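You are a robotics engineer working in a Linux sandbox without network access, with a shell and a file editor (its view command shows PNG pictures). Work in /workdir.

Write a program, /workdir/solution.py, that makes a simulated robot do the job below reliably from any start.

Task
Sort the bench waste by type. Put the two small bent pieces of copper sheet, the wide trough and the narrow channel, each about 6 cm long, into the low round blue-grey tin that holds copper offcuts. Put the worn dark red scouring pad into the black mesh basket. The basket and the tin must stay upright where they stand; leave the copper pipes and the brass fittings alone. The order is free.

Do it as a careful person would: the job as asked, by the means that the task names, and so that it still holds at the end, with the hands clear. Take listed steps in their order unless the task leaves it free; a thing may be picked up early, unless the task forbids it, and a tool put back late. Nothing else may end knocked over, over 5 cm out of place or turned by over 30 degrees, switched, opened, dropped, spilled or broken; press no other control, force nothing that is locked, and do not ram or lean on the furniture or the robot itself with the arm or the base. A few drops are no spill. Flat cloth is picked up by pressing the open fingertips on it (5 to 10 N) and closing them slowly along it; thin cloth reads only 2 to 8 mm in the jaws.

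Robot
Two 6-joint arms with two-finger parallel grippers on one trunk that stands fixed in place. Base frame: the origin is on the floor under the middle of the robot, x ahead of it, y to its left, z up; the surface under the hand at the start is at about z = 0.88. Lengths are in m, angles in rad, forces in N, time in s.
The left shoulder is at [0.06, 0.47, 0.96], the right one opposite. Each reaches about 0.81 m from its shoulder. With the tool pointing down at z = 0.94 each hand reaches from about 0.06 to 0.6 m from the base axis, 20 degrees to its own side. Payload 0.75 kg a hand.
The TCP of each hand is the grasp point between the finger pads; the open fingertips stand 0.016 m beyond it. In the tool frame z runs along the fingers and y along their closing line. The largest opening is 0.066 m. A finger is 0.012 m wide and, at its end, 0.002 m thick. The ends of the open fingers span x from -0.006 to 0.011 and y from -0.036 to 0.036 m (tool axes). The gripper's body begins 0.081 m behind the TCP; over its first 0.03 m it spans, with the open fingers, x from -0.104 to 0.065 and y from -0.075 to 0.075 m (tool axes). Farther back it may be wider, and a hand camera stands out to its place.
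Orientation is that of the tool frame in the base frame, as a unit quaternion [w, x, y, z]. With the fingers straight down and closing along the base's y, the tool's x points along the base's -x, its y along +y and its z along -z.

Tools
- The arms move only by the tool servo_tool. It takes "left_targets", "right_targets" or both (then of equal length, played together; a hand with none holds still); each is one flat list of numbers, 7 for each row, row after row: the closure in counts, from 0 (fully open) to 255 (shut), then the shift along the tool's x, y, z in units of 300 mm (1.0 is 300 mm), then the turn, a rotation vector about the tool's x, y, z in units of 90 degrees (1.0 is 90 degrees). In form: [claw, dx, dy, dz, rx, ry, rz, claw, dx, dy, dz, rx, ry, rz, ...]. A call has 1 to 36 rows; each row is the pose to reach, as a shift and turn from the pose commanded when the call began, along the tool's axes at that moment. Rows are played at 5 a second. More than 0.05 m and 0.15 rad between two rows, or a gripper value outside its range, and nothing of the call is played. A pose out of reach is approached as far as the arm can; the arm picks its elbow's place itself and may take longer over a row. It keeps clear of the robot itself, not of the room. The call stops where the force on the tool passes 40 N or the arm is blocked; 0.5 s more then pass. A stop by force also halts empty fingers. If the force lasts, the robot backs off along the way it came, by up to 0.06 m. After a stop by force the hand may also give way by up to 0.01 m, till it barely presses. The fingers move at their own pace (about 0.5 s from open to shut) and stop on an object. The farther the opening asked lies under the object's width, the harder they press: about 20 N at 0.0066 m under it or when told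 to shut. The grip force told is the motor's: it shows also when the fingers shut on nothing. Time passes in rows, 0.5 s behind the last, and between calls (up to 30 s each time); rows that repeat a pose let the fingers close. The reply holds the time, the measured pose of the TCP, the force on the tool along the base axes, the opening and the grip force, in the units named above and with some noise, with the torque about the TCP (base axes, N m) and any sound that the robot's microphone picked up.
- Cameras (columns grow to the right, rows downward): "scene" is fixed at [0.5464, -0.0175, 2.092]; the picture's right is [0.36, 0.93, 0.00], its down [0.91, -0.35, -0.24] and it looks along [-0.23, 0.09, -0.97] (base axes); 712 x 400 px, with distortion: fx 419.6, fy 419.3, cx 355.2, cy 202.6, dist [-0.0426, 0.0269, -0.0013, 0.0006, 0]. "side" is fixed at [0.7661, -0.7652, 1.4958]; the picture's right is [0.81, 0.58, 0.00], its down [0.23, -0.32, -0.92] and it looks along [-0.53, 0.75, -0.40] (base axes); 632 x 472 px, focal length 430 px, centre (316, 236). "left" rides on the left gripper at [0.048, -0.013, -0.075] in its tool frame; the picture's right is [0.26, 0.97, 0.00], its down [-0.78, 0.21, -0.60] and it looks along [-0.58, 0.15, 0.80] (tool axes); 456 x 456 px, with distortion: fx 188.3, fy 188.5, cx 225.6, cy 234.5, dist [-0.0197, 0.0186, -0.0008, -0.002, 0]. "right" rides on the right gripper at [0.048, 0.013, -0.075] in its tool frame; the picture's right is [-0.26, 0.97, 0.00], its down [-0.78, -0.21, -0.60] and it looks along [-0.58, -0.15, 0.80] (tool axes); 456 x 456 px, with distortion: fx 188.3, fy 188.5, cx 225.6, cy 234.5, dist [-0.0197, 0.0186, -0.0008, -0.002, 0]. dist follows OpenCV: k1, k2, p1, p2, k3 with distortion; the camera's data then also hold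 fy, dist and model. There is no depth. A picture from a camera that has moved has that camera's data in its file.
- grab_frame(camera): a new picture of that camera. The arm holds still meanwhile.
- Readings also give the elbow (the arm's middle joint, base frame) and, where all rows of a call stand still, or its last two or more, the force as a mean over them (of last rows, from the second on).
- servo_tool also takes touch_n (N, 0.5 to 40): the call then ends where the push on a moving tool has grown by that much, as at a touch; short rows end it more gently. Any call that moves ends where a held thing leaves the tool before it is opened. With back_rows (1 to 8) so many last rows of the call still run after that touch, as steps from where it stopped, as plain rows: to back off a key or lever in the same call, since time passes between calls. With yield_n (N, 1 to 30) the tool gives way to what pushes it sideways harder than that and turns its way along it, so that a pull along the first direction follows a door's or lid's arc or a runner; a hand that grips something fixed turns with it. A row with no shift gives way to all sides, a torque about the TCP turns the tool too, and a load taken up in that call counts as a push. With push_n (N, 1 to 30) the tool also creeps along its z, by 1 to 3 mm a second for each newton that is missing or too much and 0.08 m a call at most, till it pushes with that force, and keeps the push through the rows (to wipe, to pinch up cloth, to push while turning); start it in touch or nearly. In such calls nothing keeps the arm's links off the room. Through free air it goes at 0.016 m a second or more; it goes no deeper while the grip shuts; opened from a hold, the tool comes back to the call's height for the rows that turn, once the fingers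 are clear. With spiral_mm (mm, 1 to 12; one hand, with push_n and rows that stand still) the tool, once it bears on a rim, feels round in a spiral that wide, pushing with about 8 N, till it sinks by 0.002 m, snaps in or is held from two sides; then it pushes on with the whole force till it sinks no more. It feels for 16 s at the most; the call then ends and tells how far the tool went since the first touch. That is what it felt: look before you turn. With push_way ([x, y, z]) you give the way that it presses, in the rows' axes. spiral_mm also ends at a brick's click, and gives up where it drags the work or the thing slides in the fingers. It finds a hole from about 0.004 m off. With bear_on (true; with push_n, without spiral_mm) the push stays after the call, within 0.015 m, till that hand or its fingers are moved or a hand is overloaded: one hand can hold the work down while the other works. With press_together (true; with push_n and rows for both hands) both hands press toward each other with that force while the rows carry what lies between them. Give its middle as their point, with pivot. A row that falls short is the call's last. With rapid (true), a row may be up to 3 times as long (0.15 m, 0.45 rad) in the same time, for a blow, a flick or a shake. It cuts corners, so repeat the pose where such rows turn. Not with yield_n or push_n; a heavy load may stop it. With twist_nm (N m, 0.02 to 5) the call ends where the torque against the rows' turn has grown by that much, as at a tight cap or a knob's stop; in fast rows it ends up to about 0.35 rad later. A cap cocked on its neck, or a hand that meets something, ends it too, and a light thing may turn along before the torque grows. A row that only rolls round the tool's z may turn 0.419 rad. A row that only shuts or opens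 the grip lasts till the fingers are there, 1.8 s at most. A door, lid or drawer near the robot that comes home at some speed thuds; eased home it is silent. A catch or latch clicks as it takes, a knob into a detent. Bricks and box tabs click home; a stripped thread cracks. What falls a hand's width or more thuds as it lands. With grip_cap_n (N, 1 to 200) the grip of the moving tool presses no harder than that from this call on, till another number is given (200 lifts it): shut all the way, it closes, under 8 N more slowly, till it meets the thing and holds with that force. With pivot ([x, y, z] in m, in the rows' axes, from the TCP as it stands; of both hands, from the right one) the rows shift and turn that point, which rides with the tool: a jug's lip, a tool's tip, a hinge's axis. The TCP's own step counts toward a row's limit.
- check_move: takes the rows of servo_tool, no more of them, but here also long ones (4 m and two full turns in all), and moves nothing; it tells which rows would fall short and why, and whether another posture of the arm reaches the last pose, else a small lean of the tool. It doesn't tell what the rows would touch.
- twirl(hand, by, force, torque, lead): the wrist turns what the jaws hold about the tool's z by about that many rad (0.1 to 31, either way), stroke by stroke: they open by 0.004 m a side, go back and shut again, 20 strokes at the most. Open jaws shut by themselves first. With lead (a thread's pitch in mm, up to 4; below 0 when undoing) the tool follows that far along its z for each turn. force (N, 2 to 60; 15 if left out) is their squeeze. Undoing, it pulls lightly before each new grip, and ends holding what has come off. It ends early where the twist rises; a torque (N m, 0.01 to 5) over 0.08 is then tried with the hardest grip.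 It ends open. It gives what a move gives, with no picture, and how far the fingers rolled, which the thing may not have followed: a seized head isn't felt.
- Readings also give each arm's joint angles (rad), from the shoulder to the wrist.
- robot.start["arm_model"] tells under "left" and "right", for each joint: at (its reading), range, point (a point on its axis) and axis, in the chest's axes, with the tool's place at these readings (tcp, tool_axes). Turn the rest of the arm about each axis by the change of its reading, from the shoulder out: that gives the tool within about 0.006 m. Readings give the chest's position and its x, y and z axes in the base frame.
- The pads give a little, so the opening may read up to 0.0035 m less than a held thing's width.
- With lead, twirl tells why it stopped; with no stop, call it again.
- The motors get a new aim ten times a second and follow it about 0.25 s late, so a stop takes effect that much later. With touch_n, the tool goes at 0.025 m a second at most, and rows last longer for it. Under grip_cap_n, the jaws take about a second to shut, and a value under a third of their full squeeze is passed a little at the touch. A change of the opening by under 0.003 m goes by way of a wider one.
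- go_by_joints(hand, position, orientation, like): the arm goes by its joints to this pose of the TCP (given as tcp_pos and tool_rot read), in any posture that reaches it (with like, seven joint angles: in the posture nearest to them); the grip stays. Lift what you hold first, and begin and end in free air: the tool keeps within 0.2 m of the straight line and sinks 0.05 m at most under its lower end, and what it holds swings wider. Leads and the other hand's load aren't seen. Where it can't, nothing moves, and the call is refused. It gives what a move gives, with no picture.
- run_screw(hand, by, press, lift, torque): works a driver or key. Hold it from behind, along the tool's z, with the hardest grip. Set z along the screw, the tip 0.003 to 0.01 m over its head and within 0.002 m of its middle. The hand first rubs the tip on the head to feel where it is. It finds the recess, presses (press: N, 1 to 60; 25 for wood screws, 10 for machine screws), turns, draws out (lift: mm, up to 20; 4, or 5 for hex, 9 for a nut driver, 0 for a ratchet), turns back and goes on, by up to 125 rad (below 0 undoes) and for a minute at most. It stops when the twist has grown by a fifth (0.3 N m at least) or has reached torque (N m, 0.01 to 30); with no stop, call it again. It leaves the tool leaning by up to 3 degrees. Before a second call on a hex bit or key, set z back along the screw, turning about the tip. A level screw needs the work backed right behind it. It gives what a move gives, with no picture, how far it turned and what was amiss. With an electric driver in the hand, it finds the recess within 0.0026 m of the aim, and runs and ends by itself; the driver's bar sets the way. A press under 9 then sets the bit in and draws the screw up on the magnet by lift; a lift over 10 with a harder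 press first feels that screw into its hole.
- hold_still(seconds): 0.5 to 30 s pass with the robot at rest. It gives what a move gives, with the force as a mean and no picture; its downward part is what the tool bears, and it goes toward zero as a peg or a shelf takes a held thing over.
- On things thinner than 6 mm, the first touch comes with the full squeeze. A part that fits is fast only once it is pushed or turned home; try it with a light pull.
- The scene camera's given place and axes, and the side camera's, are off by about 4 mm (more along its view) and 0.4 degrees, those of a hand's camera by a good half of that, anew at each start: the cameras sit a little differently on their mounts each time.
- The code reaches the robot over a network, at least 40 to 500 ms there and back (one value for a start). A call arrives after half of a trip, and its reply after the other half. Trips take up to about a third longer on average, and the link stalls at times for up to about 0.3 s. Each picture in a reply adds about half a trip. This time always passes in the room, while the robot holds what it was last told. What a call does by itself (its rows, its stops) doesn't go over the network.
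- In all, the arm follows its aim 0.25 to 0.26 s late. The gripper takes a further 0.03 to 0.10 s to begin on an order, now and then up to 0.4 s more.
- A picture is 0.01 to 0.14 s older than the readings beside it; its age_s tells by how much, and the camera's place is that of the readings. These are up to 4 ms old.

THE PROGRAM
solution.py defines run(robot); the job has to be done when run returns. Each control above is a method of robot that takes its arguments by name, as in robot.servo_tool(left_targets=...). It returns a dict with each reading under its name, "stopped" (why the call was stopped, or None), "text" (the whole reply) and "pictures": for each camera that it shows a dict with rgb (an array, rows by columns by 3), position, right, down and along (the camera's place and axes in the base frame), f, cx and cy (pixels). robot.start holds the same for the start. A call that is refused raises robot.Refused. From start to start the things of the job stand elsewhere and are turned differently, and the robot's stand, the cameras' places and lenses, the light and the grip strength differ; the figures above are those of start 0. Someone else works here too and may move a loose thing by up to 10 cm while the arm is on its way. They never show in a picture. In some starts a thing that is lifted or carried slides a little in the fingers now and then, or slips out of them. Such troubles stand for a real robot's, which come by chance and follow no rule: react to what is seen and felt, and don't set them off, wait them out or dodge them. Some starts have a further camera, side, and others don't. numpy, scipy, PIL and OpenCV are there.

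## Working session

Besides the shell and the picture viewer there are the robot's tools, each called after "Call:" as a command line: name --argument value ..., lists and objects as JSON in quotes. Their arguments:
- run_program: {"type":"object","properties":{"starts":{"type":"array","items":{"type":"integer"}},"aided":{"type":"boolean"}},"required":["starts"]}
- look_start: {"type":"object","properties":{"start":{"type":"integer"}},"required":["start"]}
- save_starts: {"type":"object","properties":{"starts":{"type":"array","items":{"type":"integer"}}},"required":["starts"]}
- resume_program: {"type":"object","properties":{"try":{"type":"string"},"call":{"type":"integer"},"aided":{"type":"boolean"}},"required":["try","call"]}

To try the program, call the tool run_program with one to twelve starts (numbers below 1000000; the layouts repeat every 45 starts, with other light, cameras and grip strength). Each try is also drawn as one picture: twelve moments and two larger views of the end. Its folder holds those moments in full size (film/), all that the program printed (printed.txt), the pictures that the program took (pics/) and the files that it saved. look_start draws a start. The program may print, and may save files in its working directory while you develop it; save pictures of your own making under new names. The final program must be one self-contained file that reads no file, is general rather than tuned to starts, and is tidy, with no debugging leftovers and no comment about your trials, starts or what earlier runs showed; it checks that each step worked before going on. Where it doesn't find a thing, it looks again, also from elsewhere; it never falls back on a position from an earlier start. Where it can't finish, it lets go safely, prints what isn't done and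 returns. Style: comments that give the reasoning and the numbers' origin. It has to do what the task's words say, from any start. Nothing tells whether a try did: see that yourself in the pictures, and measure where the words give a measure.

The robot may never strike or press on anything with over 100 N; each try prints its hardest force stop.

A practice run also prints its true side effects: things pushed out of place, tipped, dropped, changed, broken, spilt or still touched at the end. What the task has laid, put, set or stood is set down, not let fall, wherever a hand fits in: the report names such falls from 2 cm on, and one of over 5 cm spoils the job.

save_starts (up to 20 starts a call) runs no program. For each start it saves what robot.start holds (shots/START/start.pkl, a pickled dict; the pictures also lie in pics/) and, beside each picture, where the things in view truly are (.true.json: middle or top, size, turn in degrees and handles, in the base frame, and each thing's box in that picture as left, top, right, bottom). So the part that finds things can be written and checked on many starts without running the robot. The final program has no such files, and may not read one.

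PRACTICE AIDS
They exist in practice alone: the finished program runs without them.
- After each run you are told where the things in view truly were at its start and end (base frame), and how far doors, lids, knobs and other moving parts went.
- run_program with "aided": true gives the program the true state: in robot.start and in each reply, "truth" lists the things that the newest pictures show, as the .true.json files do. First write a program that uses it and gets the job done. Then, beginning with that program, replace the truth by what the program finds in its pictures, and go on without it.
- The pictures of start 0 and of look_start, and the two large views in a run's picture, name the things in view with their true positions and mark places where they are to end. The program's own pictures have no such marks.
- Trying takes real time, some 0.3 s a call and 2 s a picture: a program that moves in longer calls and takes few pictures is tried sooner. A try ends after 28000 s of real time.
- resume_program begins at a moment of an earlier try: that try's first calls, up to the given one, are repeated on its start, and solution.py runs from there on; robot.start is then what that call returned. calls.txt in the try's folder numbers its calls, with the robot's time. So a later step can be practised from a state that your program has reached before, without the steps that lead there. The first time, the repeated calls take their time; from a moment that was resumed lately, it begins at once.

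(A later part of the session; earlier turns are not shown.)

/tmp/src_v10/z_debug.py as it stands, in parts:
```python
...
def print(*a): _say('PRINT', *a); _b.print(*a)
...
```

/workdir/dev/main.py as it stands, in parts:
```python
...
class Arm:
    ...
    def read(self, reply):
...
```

```bash
cd /workdir; diff -r /tmp/src_v9 dev/src | head -200; for s in 360 364; do echo == $s; grep -n -B22 -A4 "held thing left" runs/060_start$s/log.txt | cut -c1-220 | head -80; done
```

```text
diff -r /tmp/src_v9/a_head.py dev/src/a_head.py
42a43
>     upside_down: bool = False      # a guess, since it looks the same either way up
diff -r /tmp/src_v9/e_plan.py dev/src/e_plan.py
57c57
< def grips(room, name, centres, angles):
---
> def grips(room, thing, centres, angles):
59,60c59,60
<     hand, (length, width, _) = carrier(name), SIZES[name]
<     if name == "pad":
---
>     hand, (length, width, _) = carrier(thing.name), SIZES[thing.name]
>     if thing.name == "pad":
78,81c78,84
<         # Across its width. Leaning lengthens the reach; a piece met askew turns into the jaws.
<         flip, skew, tilt = combinations([0, np.pi], np.radians(np.arange(-40, 41, 10)),
<                                         np.radians([-35, -25, -12, 0, 12, 22, 30, 37, 44, 50]))
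<         heading = angles[:, None] + flip + skew
---
>         # Leaning lengthens the reach. Across its width, a piece met askew turns into the jaws;
>         # its ends leave only 5 mm to each open finger, so they are met square on.
>         swings = np.radians([*range(-40, 41, 10)] + [90] * thing.upside_down)
>         flip, swing, tilt = combinations([0, np.pi], swings,
>                                          np.radians([-35, -25, -12, 0, 12, 22, 30, 37, 44, 50]))
>         ends = swing > np.pi / 4
>         heading, skew = angles[:, None] + flip + swing, swing * ~ends
84,86c87,90
<         gap = np.minimum(SIZES["trough"][1] / np.cos(skew) + 0.012 * abs(np.tan(skew)) + 0.024,
<                          FULL_GAP)
<         cost = 0.5 * abs(skew / np.radians(40)) ** 2.5 + 0.12 * tilt ** 2 + 0.05 * (tilt < 0)
---
>         span = np.where(ends, length, SIZES["trough"][1])
>         gap = np.minimum(span / np.cos(skew) + 0.012 * abs(np.tan(skew)) + 0.024, FULL_GAP)
>         cost = (0.5 * abs(skew / np.radians(40)) ** 2.5 + 0.12 * tilt ** 2 + 0.05 * (tilt < 0)
>                 + 0.8 * (ends != thing.upside_down))
110c114
<     costs, q, gap, side = grips(room, thing.name, thing.centre[None], np.array([thing.angle]))
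---
>     costs, q, gap, side = grips(room, thing, thing.centre[None], np.array([thing.angle]))
137c141
<     gripping = grips(room, thing.name, centres[free, -1], thing.angle + twist[free])[0]
---
>     gripping = grips(room, thing, centres[free, -1], thing.angle + twist[free])[0]
diff -r /tmp/src_v9/f_arm.py dev/src/f_arm.py
49a50,53
>     def holds(self):
>         """The pad's edge and the trough's side can read under 1 mm; then the camera tells."""
>         return self.gap > 0.004 or in_hand(self.look(), self.tip, self.tool)[0]
> 
diff -r /tmp/src_v9/g_job.py dev/src/g_job.py
4a5
> ENDWISE_GAP = 0.042  # halfway between the trough's width and its length
131c132,135
<         for match in view.pads(allowed) if pad else view.pieces(allowed, view.copper)[:1]:
---
>         matches = view.pads(allowed) if pad else view.pieces(allowed, view.copper)
>         # Of two pieces side by side, whose scores differ by 0.1 or so, it keeps to the nearer.
>         matches.sort(key=lambda match: 4 * apart(match.centre, thing.centre) - match.score)
>         for match in matches[:1]:
135c139,140
<                                neighbours=None if pad else view.neighbours(match))
---
>                                neighbours=None if pad else view.neighbours(match),
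>                                upside_down=thing.upside_down)
198c203,204
<     def grip_piece(self, arm):
---
>     @staticmethod
>     def grip_piece(arm):
201,203c207,208
<         Held by its two edges, the trough rolls out of the jaws. Lifted a little, one finger
<         passes over its flat side and the upturned side is pinched, which holds. Upside down it
<         has no such side, so every third try does without.
---
>         Held across its width, the trough rolls out of the jaws. Lifted a little, one finger
>         passes over its flat side and the upturned side is pinched, which holds.
207c212
<             if arm.gap > 0.02 and self.misses % 3:
---
>             if 0.02 < arm.gap < ENDWISE_GAP:
212,215d216
<     def holds(self, arm):
<         """The pad's edge and the trough's side can read under 1 mm; then the camera tells."""
<         return arm.gap > 0.004 or in_hand(arm.look(), arm.tip, arm.tool)[0]
< 
229c230
<                 if loose or not self.holds(arm):
---
>                 if loose or not arm.holds():
240,243c241
<         # In case something is in the jaws after all, they open only back down at the bench.
<         self.travel(arm, raised(arm.hand, touch.q, 0.11 if pad else HOVER), load=thing.name)
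<         arm.go([raised(arm.hand, touch.q, 0.022 if pad else 0.013)], step=0.015)
<         arm.jaws(touch.gap, rows=2)
---
>         self.put_back(arm, thing, touch)
245a244,262
>     def put_back(self, arm, thing, touch):
>         """In case something is in the jaws after all, they open only back down at the bench.
> 
>         Should the basket have been moved too near the place of the grip, the waist turns aside.
>         """
>         over, down = (0.11, 0.022) if thing.name == "pad" else (HOVER, 0.013)
>         aside = np.linspace(-0.4, 0.4, 9)
>         places = touch.q + aside[:, None] * np.eye(6)[0]
>         for _ in range(3):
>             strain = self.room.strain(arm.hand, places, touch.gap)
>             q = places[np.argmin(np.maximum(strain, 2) + 0.1 * abs(aside))]
>             try:
>                 self.travel(arm, raised(arm.hand, q, over), load=thing.name)
>                 arm.go([raised(arm.hand, q, down)], step=0.015)
>                 break
>             except Setback as setback:
>                 print(f"Putting the {thing.name} back: {setback}.")
>         arm.jaws(touch.gap, rows=2)
> 
271c288
<         pinched = arm.gap < 0.004
---
>         pinched, endwise = arm.gap < 0.004, arm.gap > ENDWISE_GAP
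273a291
>         slope = 0.0 if endwise else np.sin(tilt)
275c293
<         hang = SIZES["trough"][0] / 2 * abs(np.sin(tilt)) + (0.01 if pinched else 0.002)
---
>         hang = SIZES["trough"][0] / 2 * abs(slope) + (0.01 if pinched else 0.002)
278,279c296,298
<         goal -= 0.01 * np.sin(tilt) * tool[:, 0]
<         goal[2] = OFFCUT_TOP + 0.003 + hang
---
>         goal -= 0.01 * slope * tool[:, 0]
>         # Round a piece's ends, the fingers' sloping backs jam from 0.015 m under the rim.
>         goal[2] = TIN_TOP - 0.005 if endwise else OFFCUT_TOP + 0.003 + hang
288c307,311
<         arm.jaws(arm.gap + 0.012, rows=2)
---
>         arm.jaws(arm.gap + (0.006 if endwise else 0.012), rows=2)
>         if endwise:  # left wide, they might take the tin along
>             arm.jaws(ENDWISE_GAP)
>             if arm.gap > ENDWISE_GAP + 0.005:
>                 raise Setback("it has not come out of the jaws")
308a332,334
>             # A trough that has fallen upside down is a low roof, which the fingers ride over
>             # unless they take it by its ends. After two misses, every other try allows for that.
>             thing.upside_down = thing.name == "trough" and self.misses > 0 and self.misses % 2 == 0
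== 360
96-127.5 r go [ 0.284 -0.58   1.22 ] err [-2. -1. -3.] dq [-26. -11.  20.  23. -12. -21.] F [ 3. -1. -6.] g 0.0297 
97-127.5 == survey
98-127.5   pic scene call 81 trough [0.366, -0.276, 0.892] tin [0.371, -0.274, 0.903] channel [0.572, -0.168, 0.884] pad [0.393, 0.189, 0.89] basket [0.42, 0.159, 1.025]
99-127.5   find_basket [[0.42 0.15 0.88], 0.718] 
100-127.5   find_tin [[ 0.372 -0.285  0.88 ], 0.945] 
101-127.5   tin_differs True 
102-127.5   pieces [channel(0.5725 -0.1775 a0 s0.80), trough(0.5650 -0.1600 a80 s0.15)] 
103-127.5   pads [] 
104-127.5   plan_grip Touch(right c0.02 tilt22 hd0 d0.541 gap0.051 q[ 0.59  0.68  1.13 -0.25  1.02  0.69]) 
105-127.5 == come_down channel(0.5725 -0.1775 a0 s1.00) Touch(right c0.02 tilt22 hd0 d0.541 gap0.051 q[ 0.59  0.68  1.13 -0.25  1.02  0.69])
106-133.8 r go [ 0.583 -0.177  0.965] err [ 2. -3. -3.] dq [-6.  5. -3.  1.  1. -2.] F [-17. -11.  -2.] g 0.0507 
107-133.8   pic right call 83 trough [0.366, -0.276, 0.892] tin [0.371, -0.274, 0.903] channel [0.572, -0.168, 0.884] pad [0.393, 0.189, 0.89] basket [0.42, 0.159, 1.025]
108-133.8   pieces [channel(0.5680 -0.1715 a0 s0.91), channel(0.5740 -0.1880 a60 s0.22)] 
109-133.8   plan_grip Touch(right c0.02 tilt22 hd0 d0.540 gap0.051 q[ 0.6   0.68  1.13 -0.25  1.02  0.7 ]) 
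110-135.8 r go [ 0.574 -0.168  0.917] err [-1.  2. -0.] dq [ 3. -1.  5.  2. -9.  1.] F [2. 0. 5.] g 0.0507 
111-135.8   pic right call 85 trough [0.366, -0.276, 0.892] tin [0.371, -0.274, 0.903] channel [0.572, -0.168, 0.884] pad [0.393, 0.189, 0.89] basket [0.42, 0.159, 1.025]
112-135.8   pieces [channel(0.5710 -0.1730 a0 s0.93), channel(0.5860 -0.1895 a105 s0.26)] 
113-135.8   plan_grip Touch(right c0.02 tilt22 hd0 d0.541 gap0.051 q[ 0.6   0.68  1.13 -0.25  1.02  0.7 ]) 
114-138.2 r go [ 0.574 -0.174  0.893] err [-0. -2. -2.] dq [-0.  3. -1. -2.  6.  2.] F [-18. -12.  -2.] g 0.0507 
115-143.4 r land [ 0.576 -0.173  0.881] low 0.870 893.1 888.6 885.2 881.9 881.3 881.2 881.2 F [7. 5. 7.]
116-143.4 == carry channel(0.5695 -0.1730 a0 s1.00) Touch(right c0.02 tilt22 hd0 d0.541 gap0.051 q[ 0.6   0.68  1.13 -0.25  1.02  0.7 ])
117-148.2 r jaws [ 0.576 -0.169  0.88 ] F [8. 8. 9.] g 0.0149 28.5
118:150.5 STOP call 94 stopped in row 5 (right hand): the held thing left the tool; the commanded pose is now the measured one
119-150.5 r go [ 0.58  -0.169  0.956] err [-1. -4.  1.] dq [-5. -5.  5.  6.  7. -1.] F [1. 1. 0.] g 0.0003 
120:150.5 PRINT Carrying the channel: stopped in row 5 (right hand): the held thing left the tool; the commanded pose is now the measured one.
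121-150.5   pic right call 95 trough [0.366, -0.276, 0.892] tin [0.371, -0.274, 0.903] channel [0.577, -0.195, 0.884] pad [0.393, 0.189, 0.89] basket [0.42, 0.159, 1.025]
122-150.5   in_hand [False, -0.011] 
123-151.7 r go [ 0.577 -0.172  0.975] err [-1. -2.  7.] dq [ -0. -11.  -3.   1.  10.  -2.] F [ 8.  5. -5.] g 0.0003 
124-153.5 r go [ 0.578 -0.17   0.897] err [3. 2. 1.] dq [  1.   0.  -1.  -2. -16.   2.] F [1. 1. 5.] g 0.0003 
== 364
196-284.3 r go [ 0.589 -0.035  0.907] err [  2. -11. -44.] dq [-14.  55.   8. -51.  12.  53.] F [12.  8. -8.] g 0.0021 
197-290.9 r go [ 0.288 -0.581  1.223] err [ 2. -2. -0.] dq [  1.  15. -12.  -5.   7.   2.] F [ 8. -3. 11.] g 0.0302 
198-290.9 == survey
199-290.9   pic scene call 147 trough [0.37, -0.141, 0.894] tin [0.371, -0.144, 0.903] channel [0.564, -0.032, 0.884] pad [0.409, 0.311, 0.89] basket [0.438, 0.295, 1.025]
200-290.9   find_basket [[0.44  0.302 0.88 ], 0.679] 
201-290.9   find_tin [[ 0.375 -0.14   0.88 ], 0.915] 
202-290.9   pieces [channel(0.5700 -0.0250 a0 s0.79), channel(0.5500 -0.0075 a100 s0.15)] 
203-290.9   pads [] 
204-290.9   plan_grip Touch(right c0.22 tilt44 hd20 d0.554 gap0.057 q[ 0.81  0.81  1.03 -0.53  0.65  0.78]) 
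205-290.9 == come_down channel(0.5700 -0.0250 a0 s1.00) Touch(right c0.22 tilt44 hd20 d0.554 gap0.057 q[ 0.81  0.81  1.03 -0.53  0.65  0.78])
206-299.4 r go [ 0.527 -0.037  0.969] err [-1. -1. -2.] dq [-0. -3. 11. -1. -4.  0.] F [-16. -17.  -3.] g 0.0572 
207-299.4   pic right call 150 trough [0.37, -0.141, 0.894] tin [0.371, -0.144, 0.903] channel [0.564, -0.032, 0.884] pad [0.409, 0.311, 0.89] basket [0.438, 0.295, 1.025]
208-299.4   pieces [channel(0.5640 -0.0370 a175 s0.89), channel(0.5685 -0.0535 a55 s0.23)] 
209-299.4   plan_grip Touch(right c0.21 tilt44 hd15 d0.547 gap0.057 q[ 0.82  0.79  1.09 -0.62  0.68  0.93]) 
210-302.0 r go [ 0.571 -0.032  0.916] err [-1.  1. -3.] dq [  3.   8. -10.  16.  12. -12.] F [4. 4. 6.] g 0.0572 
211-302.0   pic right call 152 trough [0.37, -0.141, 0.894] tin [0.371, -0.144, 0.903] channel [0.564, -0.032, 0.884] pad [0.409, 0.311, 0.89] basket [0.438, 0.295, 1.025]
212-302.0   pieces [channel(0.5670 -0.0415 a175 s0.87), trough(0.5745 -0.0580 a115 s0.25)] 
213-302.0   plan_grip Touch(right c0.20 tilt44 hd15 d0.545 gap0.057 q[ 0.81  0.78  1.1  -0.62  0.67  0.93]) 
214-304.6 r go [ 0.576 -0.041  0.898] err [ 2. -2.  1.] dq [ -6.  -4.  11. -10. -18.   4.] F [3. 4. 6.] g 0.0572 
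215-310.8 r land [ 0.575 -0.043  0.882] low 0.872 898.0 890.9 886.8 882.6 882.1 882.0 882.3 F [1. 1. 4.]
216-310.8 == carry channel(0.5662 -0.0417 a175 s1.00) Touch(right c0.20 tilt44 hd15 d0.545 gap0.057 q[ 0.81  0.78  1.1  -0.62  0.67  0.93])
217-314.0 r jaws [ 0.578 -0.04   0.882] F [-6. -5.  9.] g 0.0148 21.3
218:315.6 STOP call 161 stopped in row 5 (right hand): the held thing left the tool; the commanded pose is now the measured one
219-315.6 r go [ 0.578 -0.039  0.911] err [ -2.  -2. -45.] dq [-2. 62.  5. 12.  1. -5.] F [-12. -14.   0.] g 0.0003 
220:315.6 PRINT Carrying the channel: stopped in row 5 (right hand): the held thing left the tool; the commanded pose is now the measured one.
221-317.3 r go [ 0.58  -0.037  0.963] err [0. 1. 8.] dq [  2. -11.   0.  -5.  -1.   5.] F [15. 15. -2.] g 0.0003 
222-317.3   pic right call 163 trough [0.37, -0.141, 0.894] tin [0.371, -0.144, 0.903] channel [0.566, -0.029, 0.884] pad [0.409, 0.311, 0.89] basket [0.438, 0.295, 1.025]
223-317.3   in_hand [False, -0.001] 
224-318.7 r go [ 0.576 -0.038  0.969] err [ 1. -1. -1.] dq [ -2.  -1.  11.  -3. -13.   4.] F [ 1. -2. -9.] g 0.0003 
--
228-324.0 r go [ 0.578 -0.036  0.956] err [0. 0. 5.] dq [ 0. -4. -6.  0.  5. -4.] F [ 6.  5. -4.] g 0.057 
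229-331.4 r go [ 0.283 -0.579  1.221] err [-2. -0. -2.] dq [-21.  -9.  11.  21.  -4. -19.] F [ 8. -1. 10.] g 0.03 
230-331.4 == survey
231-331.4   pic scene call 170 trough [0.37, -0.141, 0.894] tin [0.371, -0.144, 0.903] channel [0.566, -0.029, 0.884] pad [0.409, 0.311, 0.89] basket [0.438, 0.295, 1.025]
232-331.4   find_basket [[0.44  0.302 0.88 ], 0.679] 
233-331.4   find_tin [[ 0.375 -0.14   0.88 ], 0.915] 
234-331.4   pieces [channel(0.5700 -0.0225 a10 s0.79), trough(0.5775 -0.0050 a90 s0.15)] 
235-331.4   pads [] 
236-331.4   plan_grip Touch(right c0.21 tilt44 hd30 d0.547 gap0.057 q[ 0.77  0.79  1.09 -0.34  0.54  0.47]) 
237-331.4 == come_down channel(0.5700 -0.0225 a10 s1.00) Touch(right c0.21 tilt44 hd30 d0.547 gap0.057 q[ 0.77  0.79  1.09 -0.34  0.54  0.47])
238-339.9 r go [ 0.536 -0.043  0.967] err [ 4. -2. -5.] dq [ -3.  15. -14.  -9.   7.   6.] F [-16. -16.  -4.] g 0.0571 
239-339.9   pic right call 173 trough [0.37, -0.141, 0.894] tin [0.371, -0.144, 0.903] channel [0.566, -0.029, 0.884] pad [0.409, 0.311, 0.89] basket [0.438, 0.295, 1.025]
240-339.9   pieces [channel(0.5685 -0.0330 a10 s0.91), channel(0.5730 -0.0480 a70 s0.23)] 
241-339.9   plan_grip Touch(right c0.19 tilt44 hd30 d0.539 gap0.057 q[ 0.76  0.75  1.15 -0.34  0.51  0.47]) 
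242-342.5 r go [ 0.575 -0.028  0.917] err [-2. -1. -3.] dq [ -2.   1.  -2.  25.  15. -28.] F [0. 1. 5.] g 0.0571 
243-342.5   pic right call 175 trough [0.37, -0.141, 0.894] tin [0.371, -0.144, 0.903] channel [0.566, -0.029, 0.884] pad [0.409, 0.311, 0.89] basket [0.438, 0.295, 1.025]
244-342.5   pieces [channel(0.5745 -0.0375 a10 s0.92), channel(0.5610 -0.0240 a80 s0.23)] 
245-342.5   plan_grip Touch(right c0.18 tilt44 hd30 d0.538 gap0.057 q[ 0.75  0.75  1.15 -0.32  0.51  0.44]) 
246-345.1 r go [ 0.583 -0.036  0.896] err [ 2. -2. -1.] dq [ -2.   2.   9. -21. -17.  25.] F [0. 2. 5.] g 0.0571 
247-351.6 r land [ 0.581 -0.036  0.885] low 0.872 895.9 890.1 887.4 884.6 884.4 884.4 884.5 F [-13. -12.   4.]
248-351.6 == carry channel(0.5733 -0.0382 a10 s1.00) Touch(right c0.18 tilt44 hd30 d0.538 gap0.057 q[ 0.75  0.75  1.15 -0.32  0.51  0.44])
249-356.2 r jaws [ 0.583 -0.033  0.884] F [ 0.  3. 10.] g 0.0156 20.7
250:357.8 STOP call 184 stopped in row 5 (right hand): the held thing left the tool; the commanded pose is now the measured one
251-357.8 r go [ 0.585 -0.034  0.911] err [ -1.  -4. -45.] dq [ -4.  62.   2.  14.   8. -20.] F [-13. -12.   0.] g 0.0 
252:357.8 PRINT Carrying the channel: stopped in row 5 (right hand): the held thing left the tool; the commanded pose is now the measured one.
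253-359.4 r go [ 0.587 -0.033  0.961] err [1. 0. 5.] dq [ 0. -6.  0. -7. -1.  7.] F [10.  9. -5.] g 0.0 
254-359.4   pic right call 186 trough [0.37, -0.141, 0.894] tin [0.371, -0.144, 0.903] channel [0.566, -0.025, 0.884] pad [0.409, 0.311, 0.89] basket [0.438, 0.295, 1.025]
255-359.4   in_hand [False, 0.021] 
256-360.9 r go [ 0.583 -0.031  0.974] err [1. 0. 3.] dq [-1. -4. -1. -0. -4. -1.] F [-0. -2. -8.] g 0.0 
```

```bash
cd /workdir; ls dev | tr '\n' ' '; echo; cat > /tmp/slipstat.py <<'E'
import re,glob,collections
rows=[]
for f in sorted(glob.glob('runs/0[56]*/log.txt')):
    run=f.split('/')[1]
    if int(run[:3])<51 or int(run[:3]) in (52,56,57,58): continue
    L=open(f).read().split('\n')
    for i,l in enumerate(L):
        m=re.search(r'== carry (\w+)\(([-\d.]+) ([-\d.]+) a(-?\d+).*tilt(\d+) hd(-?\d+) d([\d.]+)',l)
        if not m or m[1]!='channel': continue
        g=re.search(r' g ([\d.]+) ([-\d.]+)',L[i+1])
        z=re.search(r'jaws \[\s*([-\d.]+)\s+([-\d.]+)\s+([-\d.]+)',L[i+1])
        res='ok'
        for k in L[i+1:]:
            if '== survey' in k: break
            if 'held thing left' in k or 'slipped' in k: res='slip'; break
            if 'not delivered' in k: res='miss'; break
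        skew=(int(m[6])-int(m[4])+90)%180-90
        rows.append((run,res,int(m[5]),skew,float(m[7]),float(g[1]) if g else -1,float(g[2]) if g else -1, int(m[6])))
c=collections.defaultdict(collections.Counter)
for r in rows: c[r[0][:3]][r[1]]+=1
for k in c: print(k,dict(c[k]))
for r in rows:
    if r[1]!='ok': print(r)
import numpy as np
for name,idx,edges in (('tilt',2,[0,10,20,25,35,40,60]),('skew',3,[-50,-15,-5,5,15,50]),('gap',5,[0,0.013,0.0145,0.015,0.0155,0.016,0.03]),('force',6,[0,19,21,23,25,27,40])):
    print(name,[(e0,sum(r[1]=='slip' for r in rows if e0<=r[idx]<e1),sum(1 for r in rows if e0<=r[idx]<e1)) for e0,e1 in zip(edges,edges[1:])])
E
python3 /tmp/slipstat.py
```

```text
__pycache__ arm0.py arm1.py at.py bk.py bk2.py bk3.py body.py build.sh cc.py cg.py col.py crop.py cs.py dv.py dz.py ed.py exp fin.py gs.py hack_ends.py hack_flip.py hack_flip2.py hv.py ih.py ih2.py kin.py lg.sh main.py main_old.py mc.py mont.py nb.py nudge.py ortho.py padv.py pg.py pp2.py rel.py rt.py sel.py sets.py src t1.py t2.py t3.py t47.py tab.py tinchg.py tinchg2.py tp.py tv.py tv2.py tv3.py ud.py vs.py x_place.py x_press.py x_regrip.py x_slow.py 
051 {'ok': 5, 'slip': 2}
053 {'ok': 11, 'slip': 5}
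054 {'ok': 12, 'slip': 2}
055 {'ok': 11, 'slip': 1}
059 {'ok': 8, 'slip': 1}
060 {'slip': 8, 'ok': 12}
('051_start255', 'slip', 12, 0, 0.532, 0.0146, 29.5, 30)
('051_start97', 'slip', 37, 0, 0.547, 0.0146, 31.1, 90)
('053_start271', 'slip', 44, -20, 0.567, 0.0152, 27.8, -260)
('053_start271', 'slip', 37, -30, 0.548, 0.0151, 27.3, 75)
('053_start276', 'slip', 12, 0, 0.543, 0.0149, 30.2, -40)
('053_start279', 'slip', 30, 0, 0.542, 0.0146, 30.5, -15)
('053_start281', 'slip', 44, -10, 0.536, 0.0144, 30.9, 5)
('054_start293', 'slip', 50, -20, 0.551, 0.0146, 26.9, 70)
('054_start293', 'slip', 44, -20, 0.549, 0.0154, 29.2, 55)
('055_start304', 'slip', 30, 0, 0.547, 0.0148, 29.0, 80)
('059_start321', 'slip', 0, 0, 0.54, 0.0152, 33.2, -230)
('060_start360', 'slip', 22, 0, 0.541, 0.0149, 28.5, 0)
('060_start360', 'slip', 30, 0, 0.496, 0.0, 24.8, 5)
('060_start361', 'slip', 44, -20, 0.564, 0.016, 23.8, -260)
('060_start364', 'slip', 44, 20, 0.545, 0.0148, 21.3, 15)
('060_start364', 'slip', 44, 20, 0.538, 0.0156, 20.7, 30)
('060_start365', 'slip', 37, -10, 0.543, 0.0157, 24.3, 80)
('060_start366', 'slip', 12, 0, 0.546, 0.0149, 33.2, -40)
('060_start366', 'slip', 37, -10, 0.559, 0.0151, 33.5, -260)
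tilt [(0, 1, 10), (10, 3, 16), (20, 1, 7), (25, 3, 20), (35, 4, 9), (40, 7, 16)]
skew [(-50, 5, 9), (-15, 3, 7), (-5, 9, 50), (5, 0, 9), (15, 2, 3)]
gap [(0, 1, 1), (0.013, 1, 1), (0.0145, 9, 35), (0.015, 5, 32), (0.0155, 2, 7), (0.016, 1, 2)]
force [(0, 0, 3), (19, 1, 5), (21, 1, 8), (23, 3, 6), (25, 1, 5), (27, 13, 51)]
```

```bash
cd /workdir; ls dev/exp; grep -l grip_cap -r dev runs/*/solution.py 2>/dev/null | head -20; for f in dev/x_*.py; do echo == $f; head -50 $f | cut -c1-200; done; ls runs/060_start360
```

```text
mk.sh
padx.py
regrip.py
t1.py
t2.py
t3.py
t4.py
v.py
dev/x_regrip.py
dev/x_press.py
dev/x_slow.py
runs/036_start75/solution.py
runs/037_start75/solution.py
runs/049_start232/solution.py
runs/049_start75/solution.py
runs/049_start97/solution.py
runs/050_start142/solution.py
runs/050_start232/solution.py
runs/050_start96/solution.py
runs/050_start97/solution.py
== dev/x_place.py

# puts a piece beside clutter (as the other worker might), then lets the job go on
_pit=Job.put_in_tin
_S={'done':False}
def _truth(self,cam,name):
    o=self.robot.r.grab_frame(camera=cam);_T['n']+=1
    t=[t for t in o['truth'] if name in t['name']]
    return t[0] if t else None
def _put(self,arm,tilt):
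    if _S['done']: return _pit(self,arm,tilt)
    key=round(self.robot.start['right_tcp_pos'][0]*1e4+self.robot.start['left_tcp_pos'][2]*1e4+self.robot.start['right_tcp_pos'][1]*1e4)
    G=None
    for t in self.robot.start['truth']:
        if t['name']=='wire brush': G=np.array(t['centre'])+[0.292,-0.837,0]
    c=[t['centre'] for t in self.robot.start['truth'] if 'channel' in t['name']][0]
    off,ang=CASES[int(np.argmin([np.hypot(c[0]-x,c[1]-y) for x,y in [(.513,-.135),(.485,-.127),(.471,-.183),(.483,-.148),(.535,-.127),(.504,-.088)]]))]
    goal=G+[*off,0];goal[2]=0.884
    name='channel' if arm.gap>0.01 else 'trough'
    if name!=WHICH: return _pit(self,arm,tilt)
    hd=np.radians(ang)
    tool=tool_axes(np.array(hd),np.array(max(tilt,0.0)))
    tip=goal.copy()
    arm.go([posture(arm.hand,tip+0.06*UP,tool)])
    arm.go([posture(arm.hand,tip+0.03*UP,tool)],step=0.012)
    t=_truth(self,'right',name)
    if t is None: raise Setback('lost')
    tip[:2]=arm.tip[:2]+goal[:2]-t['centre'][:2];tip[2]=arm.tip[2]+0.885-t['centre'][2]
    arm.go([posture(arm.hand,tip+0.02*UP,tool),posture(arm.hand,tip+0.008*UP,tool)],step=0.01);arm.land(tip[2]-0.004)
    arm.jaws(arm.gap+0.007,rows=2);arm.lift_to(BENCH+0.08)
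    _S['done']=True;self.piece_lifted=False;self.tried.clear()
    print('PLACED',goal,_truth(self,'right',name)['centre'])
Job.put_in_tin=_put
_adv=Job.advance
def _advance(self):
    self.room.things=[t for t in self.room.things if t.name!='pad'];self.pad_in_basket=True
    return _adv(self)
Job.advance=_advance
CASES=[((-0.035,0.067),10),((0.04,0.10),0),((0.078,0.125),60),((-0.095,0.02),80),((-0.06,0.055),40),((0.01,0.06),-10)]
WHICH='channel'
== dev/x_press.py

_sv=_Spy.servo_tool
def _sv2(s,**k):
    if _T.get('cap'): k['grip_cap_n']=_T.pop('cap')
    return _sv(s,**k)
_Spy.servo_tool=_sv2
def _variant(self,arm,v):
    _T['cap']={'cap':8,'push8':8,'push14':14}.get(v,200)
    if v in('plain','cap'): arm.jaws(0.0,rows=4)
    elif v=='lean':      # aim 12 mm under the bench while shutting
        arm.send([raised(arm.hand,arm.aim,-0.012)],[arm.opening]); arm.jaws(0.0,rows=4)
    elif v=='two':       # nearly shut, then lean, then shut
        arm.jaws(0.024,rows=2); arm.send([raised(arm.hand,arm.aim,-0.012)],[arm.opening]); arm.jaws(0.0,rows=3)
    elif v.startswith('push'):
        o=list(np.linspace(arm.gap,0.022,5)[1:])+[0.022]*4+[0.015,0.008,0,0]
        try: arm.send([arm.aim]*len(o),o,press=5)
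        except Stopped: arm.jaws(0.0)
        arm.aim=arm.q.copy()
        arm.jaws(0.0)
VARS=['push8','push','push14']
def _work(self):
    for arm in self.arms.values():
        arm.go([posture(arm.hand, arm.tip + 0.045 * UP, arm.tool), parked(arm.hand)])
    n=0
    for r in range(20):
        try:
            for arm in self.arms.values(): self.park(arm)
            self.survey()
            thing=sorted([t for t in self.room.things if t.name=='channel'],key=lambda t:-t.score)[0]
            self.tried.clear();self.room.focus(thing);g=plan_grip(self.room,thing)
            if g.cost>0.3:
                s=plan_slide(self.room,thing,list(SHOULDERS))
                if s.cost<g.cost: self.slide(thing,s);continue
            for k in range(10):
                arm,thing,g=self.come_down(thing,g,plan_grip);self.tried.clear()
                v=VARS[n%len(VARS)];n+=1
                z0=arm.tip[2];_variant(self,arm,v);g0=arm.gap;z1=arm.tip[2];f=_T['o']['right_grip_force']
                try:
                    arm.lift_to(BENCH+0.05);q=arm.q.copy();g2=arm.gap
                    arm.go([q-[0.15,0,0,0,0,0],q]);self.robot.hold_still(seconds=4);arm.jaws(0.0)
                except Setback: g2=0
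                print('%-5s'%v,f,_short(g)[18:30],'z %.1f %.1f gap %.1f %.1f %.1f'%tuple(1000*np.array([z0-.88,z1-.88,g0,g2,arm.gap])),'ok' if arm.gap>0.01 else 'LOST')
                try: arm.go([raised(arm.hand,g.q,0.006)],step=0.015);arm.jaws(g.gap,rows=2)
                except Setback: pass
                arm.lift_to(BENCH+0.07)
                if n>=12: return
        except (Setback,IndexError) as e: print('sb',e)
Job.work=_work
== dev/x_regrip.py

_sv=_Spy.servo_tool
def _sv2(s,**k):
    if _T.get('cap'): k['grip_cap_n']=_T.pop('cap')
    return _sv(s,**k)
_Spy.servo_tool=_sv2
def _work(self):
    for arm in self.arms.values():
        arm.go([posture(arm.hand, arm.tip + 0.045 * UP, arm.tool), parked(arm.hand)])
    n=0
    for r in range(20):
        try:
            for arm in self.arms.values(): self.park(arm)
            self.survey()
            thing=sorted([t for t in self.room.things if t.name=='channel'],key=lambda t:-t.score)[0]
            self.tried.clear();self.room.focus(thing);g=plan_grip(self.room,thing)
            if g.cost>0.3:
                s=plan_slide(self.room,thing,list(SHOULDERS))
                if s.cost<g.cost: self.slide(thing,s);continue
            for k in range(8):
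                arm,thing,g=self.come_down(thing,g,plan_grip);self.tried.clear()
                cap=[200,10][n%2];re=n//2%2;_T['cap']=cap
                z0=arm.tip[2];arm.jaws(0.0,rows=4);g0=arm.gap;z1=arm.tip[2]
                if re:
                    arm.jaws(arm.gap+0.006);arm.land(arm.tip[2]-0.008);arm.jaws(0.0,rows=2)
                g1=arm.gap;z2=arm.tip[2];n+=1;f=_T['o']['right_grip_force']
                try:
                    arm.lift_to(BENCH+0.05);q=arm.q.copy();g2=arm.gap
                    arm.go([q-[0.15,0,0,0,0,0],q])
                except Setback: g2=0
                print('regrip' if re else 'plain ',cap,f,_short(g)[18:30],'gap %.1f %.1f %.1f %.1f'%tuple(1000*np.array([g0,g1,g2,arm.gap])),'ok' if arm.gap>0.01 else 'LOST')
                try: arm.go([raised(arm.hand,g.q,0.006)],step=0.015);arm.jaws(g.gap,rows=2)
                except Setback: pass
                arm.lift_to(BENCH+0.07)
                if n>=20: return
        except (Setback,IndexError) as e: print('sb',e)
Job.work=_work
== dev/x_slow.py

_sv=_Spy.servo_tool
def _sv2(s,**k):
    if _T.get('cap'): k['grip_cap_n']=_T.pop('cap')
    return _sv(s,**k)
_Spy.servo_tool=_sv2
def _work(self):
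    for arm in self.arms.values():
        arm.go([posture(arm.hand, arm.tip + 0.045 * UP, arm.tool), parked(arm.hand)])
    n=0
    for r in range(20):
        try:
            for arm in self.arms.values(): self.park(arm)
            self.survey()
            thing=sorted([t for t in self.room.things if t.name=='channel'],key=lambda t:-t.score)[0]
            self.tried.clear();self.room.focus(thing);g=plan_grip(self.room,thing)
            if g.cost>0.3:
                s=plan_slide(self.room,thing,list(SHOULDERS))
                if s.cost<g.cost: self.slide(thing,s);continue
            for k in range(8):
                arm,thing,g=self.come_down(thing,g,plan_grip);self.tried.clear()
                arm.jaws(0.0,rows=4);g0=arm.gap;n+=1;z0=arm.tip[2];tr=[]
                def peek():
                    o=self.robot.r.grab_frame(camera='right');_T['n']+=1
                    t=[t for t in o['truth'] if 'channel' in t['name']]
                    tr.append('%.0f:%.1f/%s'%(1000*(arm.tip[2]-z0),1000*arm.gap,'%.0f,t%d'%(1000*t[0]['centre'][2]-884,t[0]['tilt']) if t else '-'))
                try:
                    peek()
                    aim=arm.aim.copy();aim[1]=arm.q[1]+arm.leads(arm.q)[0][1]
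                    for h in np.arange(-0.008,0.03,0.003):
                        arm.send([raised(arm.hand,aim,h)],[0.0]);peek()
                        if arm.tip[2]>z0+0.008: break
                    arm.lift_to(BENCH+0.05);peek()
                except Setback: peek()
                print(_short(g)[18:30],*tr,'ok' if arm.gap>0.01 else 'LOST')
                try: arm.go([raised(arm.hand,g.q,0.006)],step=0.015);arm.jaws(g.gap,rows=2)
                except Setback: pass
                arm.lift_to(BENCH+0.07)
                if n>=10: return
        except (Setback,IndexError) as e: print('sb',e)
Job.work=_work
calls.txt
film
film.png
log.txt
pics
printed.txt
solution.py
```

```bash
cd /workdir; cp dev/main.py solution.py; python3 -c "import ast;ast.parse(open('solution.py').read())"; grep -nE "truth|open\(|DEV|pickle|imwrite|TODO" solution.py; md5sum solution.py; tail -12 solution.py
```

```text
c08b44e80c5dfef32b3dd6f329c83f5e  solution.py
        if self.pieces_in_tin + sum(name in PIECES for name in lying) < len(PIECES):
            undone.append("a copper piece is seen neither in the tin nor on the bench")
        print("Not done: " + "; ".join(undone) + "." if undone else "All sorted.")


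def run(robot):
    job = Job(robot)
    try:
        job.work()
    except Setback as setback:
        print(f"Giving up: {setback}.")
    job.report()
```

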